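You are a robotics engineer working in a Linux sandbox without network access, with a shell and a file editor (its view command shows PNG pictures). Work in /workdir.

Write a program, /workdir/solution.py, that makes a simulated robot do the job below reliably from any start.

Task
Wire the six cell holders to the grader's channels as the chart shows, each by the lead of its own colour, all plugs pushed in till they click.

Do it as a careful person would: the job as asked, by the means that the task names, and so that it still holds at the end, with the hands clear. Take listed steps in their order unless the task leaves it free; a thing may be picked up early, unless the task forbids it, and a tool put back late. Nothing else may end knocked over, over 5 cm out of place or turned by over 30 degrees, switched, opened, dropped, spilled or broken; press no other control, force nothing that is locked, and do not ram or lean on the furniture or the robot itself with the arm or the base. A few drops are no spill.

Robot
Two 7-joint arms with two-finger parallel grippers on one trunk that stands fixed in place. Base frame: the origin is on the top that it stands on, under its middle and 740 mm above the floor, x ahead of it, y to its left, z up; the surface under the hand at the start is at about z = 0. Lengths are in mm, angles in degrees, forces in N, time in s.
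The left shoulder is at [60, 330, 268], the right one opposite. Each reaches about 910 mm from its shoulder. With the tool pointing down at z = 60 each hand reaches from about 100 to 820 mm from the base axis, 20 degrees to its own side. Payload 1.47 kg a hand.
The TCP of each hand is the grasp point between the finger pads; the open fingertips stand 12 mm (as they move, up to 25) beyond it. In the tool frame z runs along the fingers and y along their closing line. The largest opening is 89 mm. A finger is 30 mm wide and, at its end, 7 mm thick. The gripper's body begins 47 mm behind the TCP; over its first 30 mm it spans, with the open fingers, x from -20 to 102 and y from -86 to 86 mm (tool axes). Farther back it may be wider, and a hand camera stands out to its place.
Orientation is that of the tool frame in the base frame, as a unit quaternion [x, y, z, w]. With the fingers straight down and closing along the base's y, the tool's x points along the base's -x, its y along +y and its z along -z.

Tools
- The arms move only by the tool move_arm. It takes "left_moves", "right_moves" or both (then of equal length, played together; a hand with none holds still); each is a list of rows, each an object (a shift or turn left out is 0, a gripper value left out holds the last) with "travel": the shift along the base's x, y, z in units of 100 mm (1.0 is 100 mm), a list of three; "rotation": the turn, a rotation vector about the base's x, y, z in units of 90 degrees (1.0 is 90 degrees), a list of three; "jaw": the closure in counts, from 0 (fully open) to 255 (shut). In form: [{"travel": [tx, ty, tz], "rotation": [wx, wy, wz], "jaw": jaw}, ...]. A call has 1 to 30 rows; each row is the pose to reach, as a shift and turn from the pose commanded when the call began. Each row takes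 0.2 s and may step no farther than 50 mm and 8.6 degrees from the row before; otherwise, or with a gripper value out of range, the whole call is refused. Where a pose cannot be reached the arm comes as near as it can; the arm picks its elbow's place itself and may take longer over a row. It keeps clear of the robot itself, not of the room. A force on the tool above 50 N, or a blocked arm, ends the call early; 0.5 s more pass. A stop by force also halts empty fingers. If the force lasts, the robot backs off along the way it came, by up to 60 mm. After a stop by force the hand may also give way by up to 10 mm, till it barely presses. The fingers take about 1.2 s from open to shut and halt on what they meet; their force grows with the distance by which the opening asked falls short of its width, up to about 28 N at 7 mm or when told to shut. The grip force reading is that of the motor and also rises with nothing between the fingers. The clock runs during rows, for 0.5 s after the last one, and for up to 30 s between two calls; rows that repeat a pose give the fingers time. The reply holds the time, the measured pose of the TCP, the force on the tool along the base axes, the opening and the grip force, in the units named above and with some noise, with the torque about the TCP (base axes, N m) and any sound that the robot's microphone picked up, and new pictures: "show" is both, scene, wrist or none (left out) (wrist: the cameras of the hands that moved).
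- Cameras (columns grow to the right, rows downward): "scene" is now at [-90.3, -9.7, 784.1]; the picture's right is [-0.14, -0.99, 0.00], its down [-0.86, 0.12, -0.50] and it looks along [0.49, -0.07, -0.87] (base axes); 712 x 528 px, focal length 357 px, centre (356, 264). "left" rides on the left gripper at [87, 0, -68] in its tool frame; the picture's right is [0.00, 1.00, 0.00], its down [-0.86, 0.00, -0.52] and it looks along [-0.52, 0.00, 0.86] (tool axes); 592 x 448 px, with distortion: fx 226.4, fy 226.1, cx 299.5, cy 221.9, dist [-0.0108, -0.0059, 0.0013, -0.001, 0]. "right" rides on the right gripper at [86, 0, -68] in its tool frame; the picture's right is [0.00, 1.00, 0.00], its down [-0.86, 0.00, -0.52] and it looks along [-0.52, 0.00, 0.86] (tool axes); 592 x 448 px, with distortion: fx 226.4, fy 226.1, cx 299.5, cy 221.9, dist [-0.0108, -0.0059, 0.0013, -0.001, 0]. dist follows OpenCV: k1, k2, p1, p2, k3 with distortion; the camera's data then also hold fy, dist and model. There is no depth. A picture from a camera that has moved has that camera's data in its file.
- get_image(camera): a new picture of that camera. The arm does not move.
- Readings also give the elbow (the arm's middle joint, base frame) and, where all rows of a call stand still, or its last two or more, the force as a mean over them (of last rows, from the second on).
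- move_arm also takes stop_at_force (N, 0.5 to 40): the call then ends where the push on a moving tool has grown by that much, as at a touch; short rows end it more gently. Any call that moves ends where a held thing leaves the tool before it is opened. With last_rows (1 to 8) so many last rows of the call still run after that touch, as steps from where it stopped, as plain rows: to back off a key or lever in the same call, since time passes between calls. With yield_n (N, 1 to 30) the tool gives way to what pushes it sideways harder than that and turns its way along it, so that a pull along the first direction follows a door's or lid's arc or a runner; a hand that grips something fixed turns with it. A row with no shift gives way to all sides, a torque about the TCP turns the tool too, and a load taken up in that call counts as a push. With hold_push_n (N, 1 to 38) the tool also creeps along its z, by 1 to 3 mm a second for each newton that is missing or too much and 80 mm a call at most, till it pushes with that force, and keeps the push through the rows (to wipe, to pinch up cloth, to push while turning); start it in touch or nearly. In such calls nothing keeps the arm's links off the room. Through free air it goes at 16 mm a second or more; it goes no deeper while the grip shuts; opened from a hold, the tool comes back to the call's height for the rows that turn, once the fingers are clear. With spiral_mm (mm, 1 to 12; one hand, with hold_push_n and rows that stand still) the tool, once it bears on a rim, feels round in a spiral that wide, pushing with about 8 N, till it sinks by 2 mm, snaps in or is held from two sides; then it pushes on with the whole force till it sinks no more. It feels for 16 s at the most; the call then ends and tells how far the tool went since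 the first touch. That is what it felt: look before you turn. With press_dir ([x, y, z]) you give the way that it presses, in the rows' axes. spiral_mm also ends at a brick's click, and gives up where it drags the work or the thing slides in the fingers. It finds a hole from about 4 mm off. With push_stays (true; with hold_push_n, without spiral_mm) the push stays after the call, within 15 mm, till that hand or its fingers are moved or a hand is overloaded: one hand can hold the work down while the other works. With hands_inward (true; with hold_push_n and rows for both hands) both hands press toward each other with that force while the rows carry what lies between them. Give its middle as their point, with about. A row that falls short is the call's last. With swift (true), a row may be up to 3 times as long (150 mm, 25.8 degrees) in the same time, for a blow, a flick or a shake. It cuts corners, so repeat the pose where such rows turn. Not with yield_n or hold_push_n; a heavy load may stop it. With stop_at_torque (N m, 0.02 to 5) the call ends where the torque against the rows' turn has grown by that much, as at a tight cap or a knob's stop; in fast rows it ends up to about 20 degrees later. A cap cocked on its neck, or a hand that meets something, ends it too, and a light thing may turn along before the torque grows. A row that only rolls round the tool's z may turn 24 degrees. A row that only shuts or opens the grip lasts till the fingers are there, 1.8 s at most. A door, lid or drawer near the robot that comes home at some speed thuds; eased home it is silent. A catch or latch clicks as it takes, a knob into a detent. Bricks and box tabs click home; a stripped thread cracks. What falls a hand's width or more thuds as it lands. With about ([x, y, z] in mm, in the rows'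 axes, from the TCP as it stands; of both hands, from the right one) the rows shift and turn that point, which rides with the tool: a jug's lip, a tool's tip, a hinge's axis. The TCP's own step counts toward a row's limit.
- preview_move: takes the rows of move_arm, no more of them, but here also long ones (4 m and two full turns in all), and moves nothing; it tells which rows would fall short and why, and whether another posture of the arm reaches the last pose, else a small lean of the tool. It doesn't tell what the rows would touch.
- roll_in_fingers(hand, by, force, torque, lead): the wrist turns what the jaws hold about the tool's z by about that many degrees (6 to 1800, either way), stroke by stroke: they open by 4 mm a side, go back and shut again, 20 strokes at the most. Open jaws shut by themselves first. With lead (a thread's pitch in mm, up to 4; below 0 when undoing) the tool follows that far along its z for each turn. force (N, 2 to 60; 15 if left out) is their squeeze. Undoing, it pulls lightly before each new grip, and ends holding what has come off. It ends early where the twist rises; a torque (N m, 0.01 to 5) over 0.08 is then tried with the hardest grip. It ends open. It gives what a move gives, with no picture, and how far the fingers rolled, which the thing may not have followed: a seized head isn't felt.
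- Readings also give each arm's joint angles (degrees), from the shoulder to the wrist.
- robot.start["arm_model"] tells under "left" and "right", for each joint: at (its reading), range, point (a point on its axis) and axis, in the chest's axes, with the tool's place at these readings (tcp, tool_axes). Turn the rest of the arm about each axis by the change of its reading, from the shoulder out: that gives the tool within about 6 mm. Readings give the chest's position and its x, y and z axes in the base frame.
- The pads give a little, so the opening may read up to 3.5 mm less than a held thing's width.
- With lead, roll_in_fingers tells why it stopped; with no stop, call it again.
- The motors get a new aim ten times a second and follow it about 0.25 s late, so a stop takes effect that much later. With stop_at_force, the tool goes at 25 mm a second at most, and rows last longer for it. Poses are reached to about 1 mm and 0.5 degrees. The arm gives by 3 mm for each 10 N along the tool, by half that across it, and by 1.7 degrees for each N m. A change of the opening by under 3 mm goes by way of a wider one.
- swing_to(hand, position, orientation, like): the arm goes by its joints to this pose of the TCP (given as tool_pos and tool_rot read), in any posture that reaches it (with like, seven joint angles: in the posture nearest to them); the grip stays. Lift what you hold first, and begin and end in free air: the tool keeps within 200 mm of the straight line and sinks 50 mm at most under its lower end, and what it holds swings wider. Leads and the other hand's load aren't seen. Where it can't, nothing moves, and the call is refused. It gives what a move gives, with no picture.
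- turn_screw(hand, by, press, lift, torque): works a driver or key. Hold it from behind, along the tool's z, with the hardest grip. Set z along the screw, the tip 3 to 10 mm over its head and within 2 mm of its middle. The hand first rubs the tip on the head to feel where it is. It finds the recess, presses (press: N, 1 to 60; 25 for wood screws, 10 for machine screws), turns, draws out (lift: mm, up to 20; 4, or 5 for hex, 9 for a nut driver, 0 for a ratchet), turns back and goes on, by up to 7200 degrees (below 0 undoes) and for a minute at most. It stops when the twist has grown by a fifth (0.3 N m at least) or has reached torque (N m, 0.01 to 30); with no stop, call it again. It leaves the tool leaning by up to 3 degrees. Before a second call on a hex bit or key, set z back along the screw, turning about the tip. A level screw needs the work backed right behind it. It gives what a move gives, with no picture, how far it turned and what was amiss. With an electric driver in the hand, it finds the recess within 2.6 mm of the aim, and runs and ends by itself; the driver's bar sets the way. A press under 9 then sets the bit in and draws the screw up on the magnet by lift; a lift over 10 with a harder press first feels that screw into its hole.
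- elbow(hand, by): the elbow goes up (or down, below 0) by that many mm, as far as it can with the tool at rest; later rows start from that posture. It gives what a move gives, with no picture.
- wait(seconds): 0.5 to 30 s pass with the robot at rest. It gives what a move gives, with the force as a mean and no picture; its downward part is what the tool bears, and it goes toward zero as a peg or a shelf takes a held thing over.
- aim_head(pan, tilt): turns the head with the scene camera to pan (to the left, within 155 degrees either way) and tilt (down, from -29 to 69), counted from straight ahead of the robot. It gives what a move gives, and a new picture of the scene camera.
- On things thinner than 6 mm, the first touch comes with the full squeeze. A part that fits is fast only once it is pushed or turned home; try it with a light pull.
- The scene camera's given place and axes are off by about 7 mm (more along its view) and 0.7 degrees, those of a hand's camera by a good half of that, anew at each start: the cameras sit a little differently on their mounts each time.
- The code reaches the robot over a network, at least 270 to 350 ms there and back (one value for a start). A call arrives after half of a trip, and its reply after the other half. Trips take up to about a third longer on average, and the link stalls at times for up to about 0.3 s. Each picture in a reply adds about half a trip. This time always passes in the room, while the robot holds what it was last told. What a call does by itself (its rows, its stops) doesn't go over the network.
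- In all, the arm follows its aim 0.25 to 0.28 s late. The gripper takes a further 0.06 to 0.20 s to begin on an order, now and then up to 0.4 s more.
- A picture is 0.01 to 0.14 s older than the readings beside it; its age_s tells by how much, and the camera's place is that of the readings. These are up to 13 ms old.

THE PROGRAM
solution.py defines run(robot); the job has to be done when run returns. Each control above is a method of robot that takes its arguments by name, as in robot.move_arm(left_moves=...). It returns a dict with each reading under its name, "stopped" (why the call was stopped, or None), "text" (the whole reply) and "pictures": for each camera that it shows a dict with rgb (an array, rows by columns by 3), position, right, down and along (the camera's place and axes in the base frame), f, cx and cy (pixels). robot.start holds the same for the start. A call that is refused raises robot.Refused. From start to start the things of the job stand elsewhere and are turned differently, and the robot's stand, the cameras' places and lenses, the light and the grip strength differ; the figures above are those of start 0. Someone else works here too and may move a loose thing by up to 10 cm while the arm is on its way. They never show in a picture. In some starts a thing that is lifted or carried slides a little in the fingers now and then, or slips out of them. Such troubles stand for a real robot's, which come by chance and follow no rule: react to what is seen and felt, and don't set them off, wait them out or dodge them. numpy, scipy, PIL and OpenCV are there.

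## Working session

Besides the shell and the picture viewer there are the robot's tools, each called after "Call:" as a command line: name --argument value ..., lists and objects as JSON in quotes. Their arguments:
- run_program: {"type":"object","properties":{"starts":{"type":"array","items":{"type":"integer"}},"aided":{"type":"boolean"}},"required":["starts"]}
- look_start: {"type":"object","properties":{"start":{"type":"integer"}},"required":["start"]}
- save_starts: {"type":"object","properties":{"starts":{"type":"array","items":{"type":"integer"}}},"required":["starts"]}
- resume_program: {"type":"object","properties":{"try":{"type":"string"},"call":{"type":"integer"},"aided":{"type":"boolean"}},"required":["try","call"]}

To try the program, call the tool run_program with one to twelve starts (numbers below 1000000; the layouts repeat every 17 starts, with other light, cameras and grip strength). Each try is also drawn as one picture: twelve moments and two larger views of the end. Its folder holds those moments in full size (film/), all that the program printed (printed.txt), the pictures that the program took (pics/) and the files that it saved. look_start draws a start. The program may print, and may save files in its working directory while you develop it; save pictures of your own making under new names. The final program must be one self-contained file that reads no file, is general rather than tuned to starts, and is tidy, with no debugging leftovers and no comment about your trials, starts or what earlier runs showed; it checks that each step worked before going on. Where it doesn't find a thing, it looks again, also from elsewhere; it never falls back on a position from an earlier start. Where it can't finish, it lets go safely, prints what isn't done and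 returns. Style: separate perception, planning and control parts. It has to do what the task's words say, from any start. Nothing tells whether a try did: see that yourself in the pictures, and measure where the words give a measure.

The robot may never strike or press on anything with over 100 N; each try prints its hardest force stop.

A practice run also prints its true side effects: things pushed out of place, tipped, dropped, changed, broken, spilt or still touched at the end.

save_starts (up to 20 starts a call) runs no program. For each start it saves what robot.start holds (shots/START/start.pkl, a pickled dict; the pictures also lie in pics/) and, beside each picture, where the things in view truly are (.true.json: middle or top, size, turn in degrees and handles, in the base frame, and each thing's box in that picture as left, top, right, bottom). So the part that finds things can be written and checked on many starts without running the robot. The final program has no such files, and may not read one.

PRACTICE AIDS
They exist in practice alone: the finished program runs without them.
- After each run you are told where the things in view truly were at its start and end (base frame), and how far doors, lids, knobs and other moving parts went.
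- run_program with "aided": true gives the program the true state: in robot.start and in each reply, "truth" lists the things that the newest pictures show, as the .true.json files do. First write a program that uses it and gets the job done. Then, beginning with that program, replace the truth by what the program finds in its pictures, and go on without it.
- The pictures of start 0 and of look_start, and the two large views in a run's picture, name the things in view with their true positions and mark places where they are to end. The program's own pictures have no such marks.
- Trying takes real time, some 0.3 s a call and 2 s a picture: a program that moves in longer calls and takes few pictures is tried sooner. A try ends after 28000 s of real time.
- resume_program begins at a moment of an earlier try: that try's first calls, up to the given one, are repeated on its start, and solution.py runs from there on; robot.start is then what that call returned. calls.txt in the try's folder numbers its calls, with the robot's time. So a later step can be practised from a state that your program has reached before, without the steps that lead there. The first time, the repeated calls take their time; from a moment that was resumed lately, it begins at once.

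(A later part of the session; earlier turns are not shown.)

Call:
run_program --starts '[0,1,2,3,4,5,6,7,8,9,10,11]' --aided true

```text
start 0: the program ran to its end; ended at 987 s after 290 calls; force stops 0; side effects: none; picture: runs/016_start0/film.png
truly, at the start (base frame, mm): red lead middle [374.0, 93.0, 3.0]; red plug middle [319.0, -47.0, 7.0], turned 90.0 degrees; red plug middle [358.0, -56.0, 7.0], turned 74.0 degrees; white lead middle [295.0, -369.0, 3.0]; white plug middle [303.0, -219.0, 7.0], turned 101.0 degrees; white plug middle [342.0, -226.0, 7.0], turned 47.0 degrees; blue lead middle [249.0, 168.0, 3.0]; blue plug middle [171.0, 39.0, 7.0], turned 90.0 degrees; blue plug middle [208.0, 24.0, 7.0], turned 94.0 degrees; yellow lead middle [387.0, -288.0, 3.0]; yellow plug middle [376.0, -139.0, 7.0], turned 86.0 degrees; yellow plug middle [416.0, -141.0, 7.0], turned 41.0 degrees; green lead middle [235.0, 170.0, 4.0]; green plug middle [273.0, 28.0, 7.0], turned -65.0 degrees; green plug middle [311.0, 40.0, 7.0], turned 54.0 degrees; purple lead middle [261.0, -199.0, 3.0]
truly, at the end (base frame, mm): red lead middle [342.0, 188.0, 19.0]; red plug middle [431.0, 10.0, 36.0], turned 90.0 degrees; red plug middle [431.0, 263.0, 37.0], turned 90.0 degrees; white lead middle [182.0, -188.0, 7.0]; white plug middle [156.0, -25.0, 7.0], turned -54.0 degrees; white plug middle [226.0, -407.0, 7.0], turned 109.0 degrees; blue lead middle [271.0, 125.0, 6.0]; blue plug middle [236.0, 13.0, 12.0], turned -43.0 degrees; blue plug middle [323.0, 381.0, 7.0], turned -101.0 degrees; yellow lead middle [339.0, -108.0, 25.0]; yellow plug middle [431.0, -34.0, 37.0], turned 167.0 degrees; yellow plug middle [430.0, -235.0,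 37.0], turned 156.0 degrees; green lead middle [312.0, -181.0, 20.0]; green plug middle [431.0, -304.0, 36.0], turned 25.0 degrees; green plug middle [431.0, -120.0, 36.0], turned -12.0 degrees; purple lead middle [271.0, -214.0, 3.0]
-59.0, 129), ('purple', 246.0, -133.0, 162), ('blue', 239.0, 26.0, 54), ('red', 308.0, 180.0, -114), ('white', 227.0, -407.0, -90)]
[263] on top red [0. 0. 0. 0. 0.]
[263] on top blue [0. 0. 0. 0. 0.]
[263] on top purple [0.  0.  1.7 0.  0. ]
[263] on top purple [1.3 1.3 4.7 5.  6. ]
[263] on top white [0. 0. 0. 0. 0.]
[263] on top white [0. 0. 0. 0. 0.]
[263] task Pick red [308.3 180.5   6.9] -114.0 left [66. -0.  0.] 0 True cost -776.43
[264] on top red [0. 0. 0. 0. 0.]
[264] close look [307.9 179.6   6.9] -117.0 0.95 0.91 beside False covered False
[268] gripped 13.3 [ 3.5 -1.5  2.3] [ 6.9  1.5 21.3]
[272] edges [131.  31.  62.  74.]
[272] held 13.3 (np.float64(-0.25), np.float64(14.0)) [ 6.9  0.  21.3]
[276] pushed [-0.7  0.3 -2.8] ['snap'] 12.9
[280] plugs [('white', 158.0, -26.0, 36), ('purple', 266.0, -59.0, 129), ('blue', 239.0, 26.0, 54), ('purple', 246.0, -133.0, 165), ('white', 227.0, -406.0, -90)]
[280] on top blue [0. 0. 0. 0. 0.]
[280] on top purple [0.  0.  1.3 0.  0. ]
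[280] on top purple [2.3 2.3 5.  4.  5. ]
[280] on top white [0. 0. 0. 0. 0.]
[280] on top white [0. 0. 0. 0. 0.]
[280] task Pick blue [239.3  25.7   6.9] 54.0 left [54. -0.  0.] 6 True cost 426.66
[281] on top blue [0. 0. 0. 0. 0.]
[281] close look [239.6  26.5   6.9] 54.0 0.98 0.68 beside False covered False
[284] STOPPED stopped in row 4 (left hand): the force on the tool changed by as much as was asked; the commanded pose now lies on the row's line, as far along as the tool got
[285] gripped 18.5 [ 1.1 -0.3  2.1] [-6.1  1.2 21.7]
[285] SETBACK the fingers did not close on the plug alone
[287] HEARD thud
[287] plugs [('white', 157.0, -26.0, 36), ('purple', 266.0, -59.0, 126), ('purple', 246.0, -133.0, 165), ('white', 227.0, -407.0, -90), ('blue', 236.0, 16.0, 114)]
[287] on top blue [0. 0. 0. 0. 0.]
[287] on top purple [0. 0. 0. 0. 0.]
[287] on top purple [3.  3.  4.3 6.  7. ]
[287] on top white [0. 0. 0. 0. 0.]
[287] on top white [0. 0. 0. 0. 0.]
[287] task Pick white [157.4 -25.6   6.9] 36.0 left [36. -0.  0.] 3 True cost 437.33
[288] on top white [0. 0. 0. 0. 0.]
[288] close look [157.1 -25.2   6.9] 36.0 0.68 0.7 beside False covered False
[288] SETBACK a cable lies on the plug
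Not done: the white plug of its holder, the blue plug of its holder, the white plug of channel 1, the blue plug of channel 4, the purple plug of channel 6, the purple plug of its holder (too many attempts were needed).
[290] END [0, 4, 5, 7, 9, 10] failed 5
real 2007 cpu 58 calls 290 clock 987.3

start 1: the program ran to its end; ended at 1022 s after 286 calls; force stops 0; side effects: none; picture: runs/016_start1/film.png
truly, at the start (base frame, mm): red lead middle [355.0, 51.0, 3.0]; red plug middle [332.0, -97.0, 7.0], turned 103.0 degrees; red plug middle [372.0, -97.0, 7.0], turned -133.0 degrees; white lead middle [281.0, -336.0, 3.0]; white plug middle [287.0, -185.0, 7.0], turned 0.0 degrees; white plug middle [324.0, -195.0, 7.0], turned -21.0 degrees; blue lead middle [260.0, 49.0, 3.0]; blue plug middle [180.0, -77.0, 7.0], turned -179.0 degrees; blue plug middle [215.0, -96.0, 7.0], turned 51.0 degrees; yellow lead middle [349.0, -365.0, 3.0]; yellow plug middle [364.0, -216.0, 7.0], turned 76.0 degrees; yellow plug middle [402.0, -225.0, 7.0], turned 31.0 degrees; green lead middle [269.0, 141.0, 4.0]; green plug middle [300.0, 4.0, 7.0], turned -71.0 degrees; green plug middle [345.0, 5.0, 7.0], turned -58.0 degrees; purple lead middle [240.0, -419.0, 3.0]
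truly, at the end (base frame, mm): red lead middle [330.0, 126.0, 25.0]; red plug middle [430.0, -40.0, 36.0], turned -81.0 degrees; red plug middle [431.0, 213.0, 37.0], turned 21.0 degrees; white lead middle [343.0, 123.0, 14.0]; white plug middle [431.0, 3.0, 36.0], turned 144.0 degrees; white plug middle [431.0, 144.0, 36.0], turned -107.0 degrees; blue lead middle [259.0, 49.0, 3.0]; blue plug middle [180.0, -76.0, 7.0], turned 71.0 degrees; blue plug middle [215.0, -96.0, 7.0], turned -9.0 degrees; yellow lead middle [346.0, -223.0, 31.0]; yellow plug middle [430.0, -84.0, 36.0], turned -126.0 degrees; yellow plug middle [430.0, -285.0, 37.0], turned 90.0 degrees; green lead middle [343.0, -307.0, 17.0]; green plug middle [430.0, -170.0, 36.0], turned 70.0 degrees; green plug middle [430.0, -354.0, 37.0], turned 39.0 degrees; purple lead middle [275.0, 137.0, 14.0]
', 180.0, -75.0, -108), ('blue', 215.0, -96.0, -117), ('white', 179.0, -170.0, -141), ('purple', 165.0, -252.0, -105)]
[252] on top blue [0. 0. 0. 0. 0.]
[252] on top blue [0. 0. 0. 0. 0.]
[252] on top purple [0. 0. 0. 0. 0.]
[252] on top purple [0. 0. 0. 0. 0.]
[252] on top white [0.3 0.3 0.  0.  7. ]
[252] task Draw white [259.1 -99.1   2.1] -133.5 left [226.5  -0.    0. ] 108.0 None cost 216.29
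[254] cable again [(np.float64(0.55), array([-20.,   0.])), (np.float64(0.12), array([-10. ,   0.8])), (np.float64(0.08), array([0. , 0.7])), (np.float64(0.21), array([10. ,  0.7])), (np.float64(0.47), array([20. ,  0.8]))]
[258] STOPPED stopped in row 4 (left hand): the force on the tool changed by as much as was asked; the commanded pose now lies on the row's line, as far along as the tool got
[258] SETBACK something is under the fingers
[261] plugs [('purple', 196.0, -90.0, -90), ('blue', 181.0, -76.0, -105), ('blue', 216.0, -96.0, -117), ('white', 179.0, -170.0, -141), ('purple', 166.0, -250.0, -105)]
[261] on top blue [0. 0. 0. 0. 0.]
[261] on top blue [0. 0. 0. 0. 0.]
[261] on top purple [0. 0. 0. 0. 0.]
[261] on top purple [0. 0. 0. 0. 0.]
[261] on top white [1. 1. 0. 0. 8.]
[261] task Draw white [279.8 -26.2   2.1] -87.67 right [-87.7  -0.    0. ] 188.0 None cost 294.24
[263] cable again [(np.float64(0.96), array([ 0. , -0.7])), (np.float64(0.52), array([10. , -0.7])), (np.float64(0.73), array([20. , -0.8]))]
[263] SETBACK the cable does not lie free there
[265] plugs [('purple', 195.0, -90.0, -90), ('blue', 180.0, -76.0, -105), ('blue', 215.0, -96.0, -117), ('purple', 165.0, -250.0, -105), ('white', 178.0, -170.0, -141)]
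[265] on top blue [0. 0. 0. 0. 0.]
[265] on top blue [0. 0. 0. 0. 0.]
[265] on top purple [0. 0. 0. 0. 0.]
[265] on top purple [0. 0. 0. 0. 0.]
[265] on top white [1. 1. 0. 0. 9.]
[265] task Pick white [ 178.2 -169.8    6.8] -141.0 right [-141.   -0.    0.] 1 True cost 351.43
[267] on top white [0.7 0.7 0.  0.  7. ]
[267] close look [ 178.6 -169.5    6.8] -141.0 0.77 0.65 beside True covered True
[272] gripped 13.3 [1.2 0.2 1. ] [-7.5 -0.7 23.6]
[278] edges [ 12.  18.  79. 104.  42.]
[278] held 12.9 (np.float64(-0.25), np.float64(-1.0)) [-7.5 -0.  23.6]
[283] pushed [ 0.8  0.5 -0.2] ['snap'] 13.0
Not done: the blue plug of its holder, the blue plug of channel 4, the purple plug of channel 6, the purple plug of its holder (too many attempts were needed).
[286] END [0, 1, 3, 4, 5, 7, 9, 10] failed 8
real 2041 cpu 59 calls 286 clock 1021.4

start 2: the program ran to its end; ended at 947 s after 271 calls; force stops 0; side effects: none; picture: runs/016_start2/film.png
truly, at the start (base frame, mm): red lead middle [396.0, 172.0, 3.0]; red plug middle [373.0, 31.0, 7.0], turned -72.0 degrees; red plug middle [411.0, 21.0, 7.0], turned 96.0 degrees; white lead middle [382.0, -203.0, 3.0]; white plug middle [301.0, -83.0, 7.0], turned 123.0 degrees; white plug middle [333.0, -60.0, 7.0], turned 127.0 degrees; blue lead middle [310.0, 130.0, 3.0]; blue plug middle [213.0, 15.0, 7.0], turned 63.0 degrees; blue plug middle [247.0, -6.0, 7.0], turned -7.0 degrees; yellow lead middle [409.0, -296.0, 4.0]; yellow plug middle [363.0, -161.0, 7.0], turned 111.0 degrees; yellow plug middle [400.0, -145.0, 7.0], turned 128.0 degrees; green lead middle [289.0, 231.0, 3.0]; green plug middle [279.0, 83.0, 7.0], turned -78.0 degrees; green plug middle [324.0, 85.0, 7.0], turned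 -57.0 degrees; purple lead middle [301.0, -290.0, 3.0]
truly, at the end (base frame, mm): red lead middle [298.0, 132.0, 15.0]; red plug middle [431.0, 10.0, 36.0], turned -23.0 degrees; red plug middle [430.0, 263.0, 36.0], turned 1.0 degrees; white lead middle [382.0, -203.0, 3.0]; white plug middle [301.0, -83.0, 7.0], turned 88.0 degrees; white plug middle [333.0, -60.0, 7.0], turned 88.0 degrees; blue lead middle [312.0, 143.0, 3.0]; blue plug middle [221.0, 43.0, 7.0], turned 70.0 degrees; blue plug middle [247.0, -6.0, 7.0], turned 35.0 degrees; yellow lead middle [294.0, -137.0, 13.0]; yellow plug middle [430.0, -34.0, 36.0], turned 156.0 degrees; yellow plug middle [430.0, -235.0, 37.0], turned -178.0 degrees; green lead middle [350.0, 266.0, 11.0]; green plug middle [268.0, 137.0, 9.0], turned 158.0 degrees; green plug middle [313.0, 186.0, 10.0], turned 126.0 degrees; purple lead middle [260.0, -306.0, 15.0]
 0. 0.]
[249] on top blue [0. 0. 0. 0. 2.]
[249] on top blue [0. 0. 0. 0. 0.]
[249] on top white [0.  0.  5.7 3.  0. ]
[249] on top white [0.  0.  1.3 6.  0. ]
[249] task Draw purple [ 205.  -336.3    1.8] -61.77 left [118.2  -0.    0. ] 68.0 None cost -425.77
[251] straighten [  47.2  -37.7   -7.2  140.6   -4.1   76.7 -117.7] [  63.2  -30.   -25.   130.   -10.    80.  -122. ]
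[252] straightened [  60.5  -39.2  -17.   140.3  -10.8   77.8 -110.6]
[253] SETBACK the left arm cannot get there
[254] plugs [('blue', 221.0, 44.0, -114), ('green', 269.0, 138.0, -120), ('green', 313.0, 190.0, -147), ('blue', 248.0, -4.0, -120), ('white', 300.0, -82.0, 123), ('white', 332.0, -59.0, 126)]
[254] on top green [0. 0. 0. 0. 0.]
[254] on top green [0. 0. 0. 0. 0.]
[254] on top blue [0. 0. 0. 0. 0.]
[254] on top blue [0. 0. 0. 0. 0.]
[254] on top white [0. 0. 6. 4. 0.]
[254] on top white [0. 0. 0. 5. 0.]
[254] task Draw purple [ 259.2 -260.6    1.8] -146.43 right [-146.4   -0.     0. ] 204.0 None cost -241.86
[257] straighten [ 95.9 -52.1 -39.5 138.3 -30.3  87.  -89.4] [  63.5  -30.   -25.   130.   -10.    80.  -121.7]
[258] straightened [  60.7  -38.6  -16.9  140.1  -10.9   77.5 -110.6]
[259] SETBACK the right arm cannot get there
[260] straighten [ 148.4  -35.4  -79.5  112.5  -28.7   78.8 -101.1] [  80.3  -30.   -25.   130.   -10.    80.  -124.3]
[261] straightened [  58.9   -1.6   -6.4  113.8    5.7   72.  -128.7]
[261] plugs [('blue', 221.0, 44.0, -114), ('green', 269.0, 138.0, -120), ('blue', 247.0, -4.0, -120), ('green', 313.0, 190.0, -147), ('white', 300.0, -82.0, 126), ('white', 333.0, -59.0, 123)]
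[261] on top green [0. 0. 0. 0. 0.]
[261] on top green [0.  0.  0.7 0.  0. ]
[261] on top blue [0. 0. 0. 0. 2.]
[261] on top blue [0. 0. 0. 0. 0.]
[261] on top white [0. 0. 5. 3. 0.]
[261] on top white [0.  0.  1.3 5.  0. ]
[261] task Draw purple [ 226.4 -284.2    1.8] -144.43 left [215.6  -0.    0. ] 164.0 None cost -146.21
[264] straighten [  25.   -37.8    9.5  140.7    6.3   77.1 -129.1] [  62.7  -30.   -25.   130.   -10.    80.  -122.5]
[265] straightened [  59.8  -39.4  -17.   140.7  -10.6   77.7 -111.3]
[267] SETBACK the left arm cannot get there
Not done: the white plug of its holder, the blue plug of its holder, the white plug of channel 1, the blue plug of channel 4, the green plug of channel 5, the green plug of its holder, the purple plug of its holder (too many attempts were needed).
[271] END [0, 4, 5, 8, 9] failed 11
real 1719 cpu 56 calls 271 clock 946.6

start 3: the program ran to its end; ended at 1084 s after 321 calls; force stops 0; side effects: none; picture: runs/016_start3/film.png
truly, at the start (base frame, mm): red lead middle [404.0, 106.0, 3.0]; red plug middle [370.0, -25.0, 7.0], turned 40.0 degrees; red plug middle [404.0, -46.0, 7.0], turned 77.0 degrees; white lead middle [307.0, -230.0, 3.0]; white plug middle [282.0, -83.0, 7.0], turned 114.0 degrees; white plug middle [322.0, -81.0, 7.0], turned 60.0 degrees; blue lead middle [110.0, 77.0, 3.0]; blue plug middle [180.0, -55.0, 7.0], turned 127.0 degrees; blue plug middle [213.0, -32.0, 7.0], turned 94.0 degrees; yellow lead middle [393.0, -288.0, 3.0]; yellow plug middle [362.0, -141.0, 7.0], turned 94.0 degrees; yellow plug middle [402.0, -138.0, 7.0], turned 49.0 degrees; green lead middle [258.0, 158.0, 3.0]; green plug middle [271.0, 9.0, 7.0], turned 116.0 degrees; green plug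 middle [310.0, 18.0, 7.0], turned 73.0 degrees; purple lead middle [200.0, -283.0, 3.0]
truly, at the end (base frame, mm): red lead middle [312.0, 130.0, 16.0]; red plug middle [431.0, 9.0, 36.0], turned -95.0 degrees; red plug middle [431.0, 263.0, 36.0], turned -90.0 degrees; white lead middle [307.0, -231.0, 3.0]; white plug middle [282.0, -83.0, 7.0], turned 176.0 degrees; white plug middle [322.0, -81.0, 7.0], turned 60.0 degrees; blue lead middle [339.0, -257.0, 24.0]; blue plug middle [293.0, -421.0, 13.0], turned 114.0 degrees; blue plug middle [430.0, -77.0, 37.0], turned 3.0 degrees; yellow lead middle [337.0, -79.0, 20.0]; yellow plug middle [431.0, -34.0, 36.0], turned 100.0 degrees; yellow plug middle [431.0, -235.0, 36.0], turned -78.0 degrees; green lead middle [303.0, -234.0, 21.0]; green plug middle [430.0, -120.0, 36.0], turned 92.0 degrees; green plug middle [431.0, -304.0, 36.0], turned 36.0 degrees; purple lead middle [309.0, -251.0, 26.0]
 0. 0.]
[275] on top blue [0. 0. 0. 0. 0.]
[275] on top white [ 0.   0.  14.7  4.   0. ]
[275] task Pick blue [212.4 -32.7   6.4] -54.0 right [-54.  -0.   0.] 6 True cost 465.11
[276] on top blue [0. 0. 0. 0. 0.]
[276] close look [213.1 -32.3   6.4] -54.0 1.0 0.62 beside False covered False
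[280] gripped 13.1 [-0.5  1.3 -0.4] [-7.7 -0.4 19.1]
[283] aloft [291.  -25.8 610.3] [-53.8  -4.4  13.9] [ 67.6  -7.4 -12.   61.1  -2.2 111.6 -71.3]
[284] landing [ 365.2 -517.     6.4] -89.98 [440 270] 73.74
[289] laid 1.71
[291] edges [ 74.  76.  46.  76. 101.]
[291] held 13.0 (np.float64(-1.25), np.float64(0.0)) [-7.7 -0.  19.1]
[295] pushed [0.8 0.4 0.2] ['snap'] 12.7
[298] plugs [('white', 280.0, -83.0, 93), ('yellow', 295.0, -55.0, 81)]
[298] on top white [ 0.   0.   9.7 10.   0. ]
[298] task Draw blue [ 345.3 -424.7    1.7] -84.82 right [-84.8  -0.    0. ] 92.0 None cost -699.28
[299] cable again [(np.float64(0.0), array([-20. ,  -1.5])), (np.float64(0.0), array([-10. ,  -1.5])), (np.float64(0.0), array([-0. , -0.8])), (np.float64(0.0), array([10. , -0.7])), (np.float64(0.0), array([20. , -0.7]))]
[303] STOPPED stopped in row 4 (right hand): the force on the tool changed by as much as was asked; the commanded pose now lies on the row's line, as far along as the tool got
[304] cable gripped 2.6 [1.3 0.9 0.6] [0.4, 1.2, 0.0] goal [ 313.7 -434.1   24.5] [ 255.1 -375.6    6.4]
[308] STOPPED stopped in row 2 (right hand): the force on the tool changed by as much as was asked; the commanded pose now lies on the row's line, as far along as the tool got
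[312] plugs [('white', 281.0, -83.0, 90), ('blue', 292.0, -426.0, 171)]
[312] on top blue [0. 0. 0. 0. 0.]
[312] on top white [ 0.  0.  8. 10.  0.]
[312] task Pick blue [ 292.  -425.6    6.4] 171.0 right [-189.   -0.    0.] 2 True cost -763.68
[314] on top blue [0. 0. 0. 0. 0.]
[314] close look [ 285.9 -424.     6.4] -150.0 0.59 0.55 beside False covered False
[314] SETBACK a cable lies on the plug
[317] plugs [('blue', 292.0, -424.0, -174), ('white', 281.0, -83.0, 93)]
[317] on top blue [0. 0. 0. 0. 0.]
[317] on top white [0. 0. 6. 6. 0.]
[317] task Draw blue [ 392.  -414.7    1.7] -157.0 right [-157.   -0.    0.] 100.0 None cost -505.67
[319] cable again []
[319] SETBACK the cable does not lie free there
Not done: the white plug of its holder, the blue plug of its holder, the white plug of channel 1 (too many attempts were needed).
[321] END [0, 4, 5, 6, 7, 8, 9, 10, 11] failed 4
real 2114 cpu 55 calls 321 clock 1083.8

start 4: the program ran to its end; ended at 983 s after 274 calls; force stops 0; side effects: none; picture: runs/016_start4/film.png
truly, at the start (base frame, mm): red lead middle [323.0, -13.0, 3.0]; red plug middle [260.0, -149.0, 7.0], turned 66.0 degrees; red plug middle [299.0, -155.0, 7.0], turned 89.0 degrees; white lead middle [267.0, -410.0, 8.0]; white plug middle [244.0, -255.0, 7.0], turned -6.0 degrees; white plug middle [288.0, -270.0, 7.0], turned -79.0 degrees; blue lead middle [174.0, 17.0, 3.0]; blue plug middle [121.0, -123.0, 7.0], turned 72.0 degrees; blue plug middle [159.0, -133.0, 7.0], turned 162.0 degrees; yellow lead middle [311.0, -402.0, 12.0]; yellow plug middle [328.0, -257.0, 7.0], turned 173.0 degrees; yellow plug middle [367.0, -263.0, 7.0], turned 167.0 degrees; green lead middle [181.0, 63.0, 5.0]; green plug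 middle [259.0, -60.0, 7.0], turned -51.0 degrees; green plug middle [293.0, -39.0, 7.0], turned 130.0 degrees; purple lead middle [251.0, -331.0, 5.0]
truly, at the end (base frame, mm): red lead middle [278.0, 42.0, 26.0]; red plug middle [381.0, 163.0, 37.0], turned 63.0 degrees; red plug middle [380.0, -90.0, 36.0], turned -54.0 degrees; white lead middle [253.0, 129.0, 20.0]; white plug middle [144.0, 295.0, 7.0], turned 172.0 degrees; white plug middle [378.0, -46.0, 36.0], turned 87.0 degrees; blue lead middle [174.0, 17.0, 3.0]; blue plug middle [121.0, -123.0, 7.0], turned 60.0 degrees; blue plug middle [159.0, -133.0, 7.0], turned 124.0 degrees; yellow lead middle [152.0, -352.0, 6.0]; yellow plug middle [201.0, -121.0, 9.0], turned -112.0 degrees; yellow plug middle [179.0, -585.0, 7.0], turned -179.0 degrees; green lead middle [296.0, -343.0, 27.0]; green plug middle [380.0, -404.0, 37.0], turned -90.0 degrees; green plug middle [380.0, -220.0, 36.0], turned 46.0 degrees; purple lead middle [287.0, -296.0, 11.0]
1.4 -0.6] [-1.3, -0.5, 2.6] goal [244.9 185.4  25.3] [165.7 185.4   7.2]
[251] STOPPED stopped in row 2 (left hand): the force on the tool changed by as much as was asked; the commanded pose now lies on the row's line, as far along as the tool got
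[255] straighten [175.2 -58.6 -78.7 100.4 -50.   92.7 -79.7] [  90.1  -30.   -25.   130.   -10.    80.  -115. ]
[256] straightened [  59.7    6.9    2.6  104.1    6.5   72.4 -119.9]
[256] plugs [('yellow', 201.0, -120.0, 69), ('purple', 165.0, -211.0, 150), ('blue', 122.0, -122.0, -105), ('blue', 160.0, -132.0, -102), ('purple', 191.0, -192.0, 120)]
[256] on top yellow [0. 0. 0. 0. 0.]
[256] on top blue [0. 0. 0. 0. 0.]
[256] on top blue [0. 0. 0. 0. 0.]
[256] on top purple [5. 5. 0. 0. 0.]
[256] on top purple [0.3 0.  6.  1.  0. ]
[256] task Draw white [166.9 195.4   2.5] 166.97 right [-193.   -0.    0.] 100.0 None cost -550.07
[260] straighten [  49.3  -37.4   -8.2  140.7   -5.6   76.6 -116. ] [  63.3  -30.   -25.   130.   -10.    80.  -121.7]
[261] straightened [  60.4  -38.8  -16.5  140.3  -11.    77.8 -110.2]
[263] SETBACK the right arm cannot get there
[265] plugs [('blue', 122.0, -122.0, -105), ('blue', 160.0, -132.0, -102), ('purple', 165.0, -211.0, 153), ('yellow', 202.0, -120.0, 66), ('purple', 191.0, -192.0, 120)]
[265] on top yellow [0. 0. 0. 0. 0.]
[265] on top blue [0. 0. 0. 0. 0.]
[265] on top blue [0. 0. 0. 0. 0.]
[265] on top purple [4.7 4.7 0.  0.  0. ]
[265] on top purple [0.3 0.  5.7 1.  0. ]
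[265] task Draw white [219.8 209.1   2.5] -155.2 right [-155.2   -0.     0. ] 124.0 None cost -483.55
[267] cable again []
[267] SETBACK the cable does not lie free there
[270] plugs [('blue', 122.0, -122.0, -105), ('blue', 160.0, -132.0, -102), ('purple', 165.0, -211.0, 153), ('purple', 191.0, -192.0, 120), ('yellow', 202.0, -120.0, 66)]
[270] on top yellow [0. 0. 0. 0. 0.]
[270] on top blue [0. 0. 0. 0. 0.]
[270] on top blue [0. 0. 0. 0. 0.]
[270] on top purple [5. 5. 0. 0. 0.]
[270] on top purple [0.3 0.  5.3 1.  0. ]
[270] task Draw white [248.  223.3   2.5] -160.7 left [199.3  -0.    0. ] 148.0 None cost -405.29
[272] cable again []
[272] SETBACK the cable does not lie free there
Not done: the white plug of its holder, the blue plug of its holder, the yellow plug of channel 3, the blue plug of channel 4, the purple plug of channel 6, the yellow plug of its holder, the purple plug of its holder (too many attempts were needed).
[274] END [0, 3, 4, 7, 10] failed 9
real 2141 cpu 67 calls 274 clock 983.2

start 5: the program ran to its end; ended at 1076 s after 293 calls; force stops 0; side effects: none; picture: runs/016_start5/film.png
truly, at the start (base frame, mm): red lead middle [373.0, 94.0, 6.0]; red plug middle [375.0, -42.0, 7.0], turned -140.0 degrees; red plug middle [414.0, -48.0, 7.0], turned 58.0 degrees; white lead middle [250.0, -196.0, 4.0]; white plug middle [224.0, -50.0, 7.0], turned 74.0 degrees; white plug middle [264.0, -49.0, 7.0], turned 101.0 degrees; blue lead middle [284.0, 166.0, 3.0]; blue plug middle [195.0, 45.0, 7.0], turned -14.0 degrees; blue plug middle [230.0, 26.0, 7.0], turned -62.0 degrees; yellow lead middle [343.0, -340.0, 3.0]; yellow plug middle [351.0, -190.0, 7.0], turned 78.0 degrees; yellow plug middle [391.0, -198.0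, 7.0], turned 34.0 degrees; green lead middle [348.0, 215.0, 3.0]; green plug middle [304.0, 73.0, 7.0], turned -132.0 degrees; green plug middle [343.0, 66.0, 7.0], turned 60.0 degrees; purple lead middle [203.0, -339.0, 3.0]
truly, at the end (base frame, mm): red lead middle [313.0, 135.0, 18.0]; red plug middle [430.0, 10.0, 36.0], turned -139.0 degrees; red plug middle [430.0, 263.0, 36.0], turned 20.0 degrees; white lead middle [375.0, 195.0, 25.0]; white plug middle [430.0, 53.0, 36.0], turned 78.0 degrees; white plug middle [430.0, 194.0, 37.0], turned 46.0 degrees; blue lead middle [284.0, 165.0, 3.0]; blue plug middle [195.0, 45.0, 7.0], turned 101.0 degrees; blue plug middle [230.0, 26.0, 7.0], turned 171.0 degrees; yellow lead middle [293.0, -148.0, 16.0]; yellow plug middle [431.0, -34.0, 36.0], turned -151.0 degrees; yellow plug middle [431.0, -235.0, 36.0], turned -173.0 degrees; green lead middle [353.0, 121.0, 14.0]; green plug middle [297.0, 72.0, 7.0], turned -153.0 degrees; green plug middle [264.0, -35.0, 12.0], turned -134.0 degrees; purple lead middle [203.0, -339.0, 3.0]
7.0, 72.0, -75), ('purple', 266.0, -202.0, 69), ('purple', 220.0, -190.0, 75)]
[277] on top green [0. 0. 0. 0. 0.]
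[277] on top green [6. 6. 0. 0. 3.]
[277] on top blue [0. 0. 0. 0. 0.]
[277] on top blue [0. 0. 0. 0. 0.]
[277] on top purple [4.7 4.7 0.  0.  4. ]
[277] on top purple [3.7 3.7 0.  0.  0. ]
[277] task Pick green [264.  -36.3   7.3] -135.0 left [225.  -0.   0.] 7 True cost 95.91
[279] on top green [0. 0. 0. 0. 0.]
[279] close look [263.1 -35.4   7.3] -120.0 0.45 0.39 beside False covered False
[279] SETBACK a cable lies on the plug
[282] straighten [  21.     0.1   32.   112.2    5.7   71.9 -129. ] [  80.6  -30.   -25.   130.   -10.    80.  -124.5]
[283] straightened [  21.     0.1   32.   112.2    5.7   71.9 -129. ]
[283] plugs [('green', 264.0, -36.0, -135), ('blue', 196.0, 44.0, -120), ('blue', 231.0, 26.0, -117), ('green', 297.0, 72.0, -66), ('purple', 266.0, -203.0, 69), ('purple', 220.0, -190.0, 75)]
[283] on top green [0. 0. 0. 0. 0.]
[283] on top green [3.7 3.7 0.  0.  6. ]
[283] on top blue [0. 0. 0. 0. 0.]
[283] on top blue [0. 0. 0. 0. 0.]
[283] on top purple [4.7 4.7 0.  0.  3. ]
[283] on top purple [3.7 3.7 0.  0.  0. ]
[283] task Pick green [297.3  71.9   7.3] -66.0 right [-66.  -0.   0.] 7 True cost 361.23
[285] on top green [5.7 5.7 0.  0.  0. ]
[285] close look [297.9  74.4   7.3] -87.0 0.78 0.64 beside True covered True
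[285] SETBACK a cable lies on the plug
[287] plugs [('green', 264.0, -36.0, -135), ('blue', 196.0, 44.0, -120), ('blue', 231.0, 26.0, -117), ('green', 297.0, 72.0, -75), ('purple', 266.0, -202.0, 69), ('purple', 220.0, -190.0, 75)]
[287] on top green [0. 0. 0. 0. 0.]
[287] on top green [6.3 6.3 0.  0.  4. ]
[287] on top blue [0. 0. 0. 0. 0.]
[287] on top blue [0. 0. 0. 0. 0.]
[287] on top purple [4.7 4.7 0.  0.  3. ]
[287] on top purple [3.7 3.7 0.  0.  0. ]
[287] task Draw green [322.1  25.9   2.6] -130.0 left [230.  -0.   0.] 84.0 None cost 390.74
[290] cable again [(np.float64(0.0), array([-20. ,  -0.8])), (np.float64(0.0), array([-10. ,  -1.5])), (np.float64(0.0), array([-0. , -1.5])), (np.float64(0.0), array([10. , -1.5])), (np.float64(0.0), array([20. , -1.5]))]
[290] SETBACK there is no room to draw the lead out
Not done: the blue plug of its holder, the blue plug of channel 4, the green plug of channel 5, the purple plug of channel 6, the green plug of its holder, the purple plug of its holder (too many attempts were needed).
[293] END [0, 1, 3, 4, 5, 9] failed 6
real 2057 cpu 52 calls 293 clock 1075.5

start 6: the program ran to its end; ended at 842 s after 243 calls; force stops 0; side effects: gr lead green is still touched; picture: runs/016_start6/film.png
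truly, at the start (base frame, mm): red lead middle [370.0, 75.0, 4.0]; red plug middle [310.0, -61.0, 7.0], turned 31.0 degrees; red plug middle [349.0, -56.0, 7.0], turned 87.0 degrees; white lead middle [294.0, -299.0, 4.0]; white plug middle [280.0, -150.0, 7.0], turned 55.0 degrees; white plug middle [320.0, -151.0, 7.0], turned -117.0 degrees; blue lead middle [276.0, 152.0, 4.0]; blue plug middle [199.0, 23.0, 7.0], turned -79.0 degrees; blue plug middle [235.0, 9.0, 7.0], turned 72.0 degrees; yellow lead middle [381.0, -281.0, 3.0]; yellow plug middle [362.0, -132.0, 7.0], turned 89.0 degrees; yellow plug middle [402.0, -133.0, 7.0], turned 44.0 degrees; green lead middle [255.0, 169.0, 4.0]; green plug middle [307.0, 30.0, 7.0], turned -60.0 degrees; green plug middle [343.0, 47.0, 7.0], turned 173.0 degrees; purple lead middle [259.0, -281.0, 4.0]
truly, at the end (base frame, mm): red lead middle [329.0, 151.0, 21.0]; red plug middle [431.0, 9.0, 36.0], turned 12.0 degrees; red plug middle [431.0, 263.0, 36.0], turned 79.0 degrees; white lead middle [300.0, 132.0, 17.0]; white plug middle [430.0, 53.0, 37.0], turned 152.0 degrees; white plug middle [431.0, 194.0, 37.0], turned 15.0 degrees; blue lead middle [297.0, 158.0, 12.0]; blue plug middle [333.0, -76.0, 9.0], turned -123.0 degrees; blue plug middle [295.0, 385.0, 9.0], turned -80.0 degrees; yellow lead middle [417.0, 191.0, 12.0]; yellow plug middle [429.0, -32.0, 36.0], turned 80.0 degrees; yellow plug middle [388.0, 351.0, 15.0], turned 54.0 degrees; green lead middle [210.0, 314.0, 12.0]; green plug middle [321.0, 369.0, 10.0], turned -20.0 degrees; green plug middle [350.0, 334.0, 7.0], turned -59.0 degrees; purple lead middle [231.0, -290.0, 13.0]
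[0. 0. 0. 0. 0.]
[207] on top blue [0. 0. 0. 4. 0.]
[207] on top blue [0. 0. 0. 0. 0.]
[207] on top purple [0. 0. 0. 0. 0.]
[207] on top purple [0. 0. 0. 0. 0.]
[207] task Pick yellow [387.9 359.    6.4] -177.0 left [183.  -0.   0.] 9 True cost 266.08
[209] on top yellow [0. 0. 0. 0. 0.]
[209] close look [383.2 355.4   6.4] 90.0 0.54 0.83 beside True covered False
[211] SETBACK the plug is no longer there
[213] plugs [('green', 309.0, 31.0, -69), ('purple', 164.0, -155.0, 117), ('blue', 231.0, 123.0, 135), ('blue', 196.0, 26.0, -114), ('purple', 198.0, -152.0, 102), ('yellow', 388.0, 357.0, -174)]
[213] on top yellow [0. 0. 0. 0. 0.]
[213] on top green [0. 0. 0. 0. 0.]
[213] on top blue [0. 0. 0. 5. 0.]
[213] on top blue [0. 0. 0. 0. 0.]
[213] on top purple [0. 0. 0. 0. 0.]
[213] on top purple [0. 0. 0. 0. 0.]
[213] task Pick green [308.7  31.3   6.4] -69.0 right [-69.  -0.   0.] 7 True cost 272.42
[215] on top green [0. 0. 0. 0. 2.]
[215] close look [309.8  32.2   6.4] -69.0 0.97 0.54 beside True covered True
[215] SETBACK a cable lies on the plug
[217] plugs [('green', 309.0, 32.0, -69), ('blue', 231.0, 123.0, 135), ('purple', 164.0, -155.0, 117), ('blue', 196.0, 26.0, -114), ('purple', 198.0, -151.0, 102), ('yellow', 388.0, 360.0, 180)]
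[217] on top yellow [0. 0. 0. 0. 0.]
[217] on top green [0. 0. 0. 0. 0.]
[217] on top blue [0. 0. 0. 4. 0.]
[217] on top blue [0. 0. 0. 0. 0.]
[217] on top purple [0. 0. 0. 0. 0.]
[217] on top purple [0. 0. 0. 0. 0.]
[217] task Pick blue [195.7  26.3   6.4] -114.0 left [246.  -0.   0.] 6 True cost 427.58
[220] on top blue [0. 0. 0. 0. 0.]
[220] close look [195.2  25.8   6.4] -114.0 0.99 0.62 beside False covered False
[223] on top blue [0. 0. 0. 0. 0.]
[223] close look [194.9  25.8   6.4] -114.0 0.97 0.63 beside False covered False
[227] gripped 12.6 [-0.5 -0.4  0.3] [ 5.9 -0.3 19.7]
[230] aloft [290.7  31.9 609.5] [ 65.   -7.1 -13.5] [ 39.5  -9.4   9.7  63.8   2.5 110.2 -63.6]
[231] landing [319.1 360.8   6.3] 95.99 [440  96] 0.4
[235] laid 1.25
[237] edges [107.  25.  51.  92.]
[237] held 12.9 (np.float64(-1.25), np.float64(41.0)) [ 5.9 -0.  19.7]
[237] sits badly
[237] lay aside [339.1 -71.1  27.4]
Not done: the blue plug of its holder, the blue plug of channel 4, the green plug of channel 5, the purple plug of channel 6, the yellow plug of its holder, the green plug of its holder, the purple plug of its holder (too many attempts were needed).
[243] END [0, 1, 3, 4, 5] failed 11
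real 1668 cpu 67 calls 243 clock 842.2

start 7: the program ran to its end; ended at 1088 s after 303 calls; force stops 0; side effects: none; picture: runs/016_start7/film.png
truly, at the start (base frame, mm): red lead middle [279.0, 9.0, 3.0]; red plug middle [246.0, -134.0, 7.0], turned 79.0 degrees; red plug middle [286.0, -139.0, 7.0], turned 52.0 degrees; white lead middle [309.0, -394.0, 4.0]; white plug middle [239.0, -261.0, 7.0], turned 21.0 degrees; white plug middle [274.0, -250.0, 7.0], turned 2.0 degrees; blue lead middle [127.0, 30.0, 3.0]; blue plug middle [162.0, -116.0, 7.0], turned 113.0 degrees; blue plug middle [200.0, -102.0, 7.0], turned 79.0 degrees; yellow lead middle [329.0, -357.0, 4.0]; yellow plug middle [317.0, -214.0, 7.0], turned -72.0 degrees; yellow plug middle [358.0, -205.0, 7.0], turned 111.0 degrees; green lead middle [299.0, 109.0, 3.0]; green plug middle [299.0, -41.0, 7.0], turned 117.0 degrees; green plug middle [338.0, -36.0, 7.0], turned 68.0 degrees; purple lead middle [192.0, -354.0, 3.0]
truly, at the end (base frame, mm): red lead middle [286.0, 81.0, 32.0]; red plug middle [380.0, 163.0, 37.0], turned 176.0 degrees; red plug middle [381.0, -90.0, 36.0], turned 55.0 degrees; white lead middle [207.0, -186.0, 18.0]; white plug middle [253.0, -293.0, 13.0], turned -48.0 degrees; white plug middle [380.0, -48.0, 36.0], turned -155.0 degrees; blue lead middle [280.0, -37.0, 37.0]; blue plug middle [381.0, 25.0, 36.0], turned -17.0 degrees; blue plug middle [381.0, -176.0, 37.0], turned -52.0 degrees; yellow lead middle [267.0, -292.0, 23.0]; yellow plug middle [379.0, -134.0, 36.0], turned -84.0 degrees; yellow plug middle [381.0, -335.0, 36.0], turned 0.0 degrees; green lead middle [260.0, -327.0, 34.0]; green plug middle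 [381.0, -404.0, 36.0], turned 150.0 degrees; green plug middle [381.0, -220.0, 36.0], turned -173.0 degrees; purple lead middle [193.0, -354.0, 3.0]
.0, -69), ('purple', 177.0, -207.0, 105), ('purple', 139.0, -216.0, 102), ('white', 256.0, -296.0, 24)]
[251] on top blue [0. 0. 0. 0. 0.]
[251] on top blue [0. 0. 0. 0. 0.]
[251] on top purple [0. 0. 0. 5. 0.]
[251] on top purple [0.  0.7 0.  0.  0. ]
[251] on top white [6.3 6.3 0.  0.  0. ]
[251] task Pick blue [ 199.7 -102.7    6.8] -69.0 right [-69.  -0.   0.] 6 True cost 390.61
[253] on top blue [0. 0. 0. 0. 0.]
[253] close look [ 199.9 -101.6    6.8] -69.0 1.0 0.59 beside False covered False
[257] gripped 13.2 [-0.9  1.3 -0.8] [-8.1  0.5 18.3]
[260] aloft [290.3 -94.1 610.5] [-69.1  -2.1   4.5] [  0.6  -6.5  37.   53.3   5.7 126.8 -69.6]
[261] landing [192.8  96.9   6.9] 114.07 [300 114] 119.6
[264] laid 1.58
[266] edges [60. 55. 35. 62. 70.]
[266] held 13.0 (np.float64(-1.25), np.float64(0.0)) [-8.1  0.  18.3]
[271] pushed [ 0.7 -0.1  0.2] ['snap'] 13.0
[274] plugs [('purple', 178.0, -206.0, 105), ('purple', 139.0, -215.0, 102), ('blue', 113.0, 84.0, 111), ('white', 256.0, -295.0, 18)]
[274] on top blue [0. 0. 0. 0. 0.]
[274] on top purple [0. 0. 0. 4. 0.]
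[274] on top purple [0.  1.7 0.  0.  0. ]
[274] on top white [7. 7. 0. 0. 0.]
[274] task Pick blue [112.9  84.2   6.8] 111.0 left [111.  -0.   0.] 2 True cost -306.25
[276] on top blue [0. 0. 0. 0. 0.]
[276] close look [112.3  85.4   6.8] 108.0 0.99 0.64 beside False covered False
[280] gripped 13.2 [-0.7 -0.9  0.3] [-7.1 -0.9 19.7]
[286] edges [17. 65. 35. 43. 51.]
[286] held 12.8 (np.float64(-1.25), np.float64(-1.0)) [-7.1 -0.  19.7]
[291] pushed [0.3 0.3 0.3] ['snap'] 12.8
[294] plugs [('purple', 177.0, -206.0, 105), ('purple', 139.0, -215.0, 102), ('white', 256.0, -296.0, 18)]
[294] on top purple [0. 0. 0. 4. 0.]
[294] on top purple [0. 0. 0. 0. 0.]
[294] on top white [6.3 6.3 0.  0.  0. ]
[294] task Pick white [ 255.8 -296.     6.8] 18.0 left [18. -0.  0.] 1 True cost 422.43
[295] SETBACK the plug is no longer there
[297] plugs [('purple', 177.0, -206.0, 105), ('purple', 139.0, -215.0, 102), ('white', 256.0, -296.0, 21)]
[297] on top purple [0. 0. 0. 4. 0.]
[297] on top purple [0.  0.3 0.  0.  0. ]
[297] on top white [6. 6. 0. 0. 0.]
[297] task Draw purple [ 200.4 -288.     2.1] 106.67 left [106.7  -0.    0. ] 84.0 None cost 679.66
[300] SETBACK the left arm cannot get there
Not done: the white plug of its holder, the purple plug of channel 6, the purple plug of its holder (too many attempts were needed).
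[303] END [0, 2, 3, 4, 5, 6, 7, 9, 10] failed 8
real 2321 cpu 45 calls 303 clock 1088.1

start 8: the program ran to its end; ended at 1442 s after 380 calls; force stops 0; side effects: none; picture: runs/016_start8/film.png
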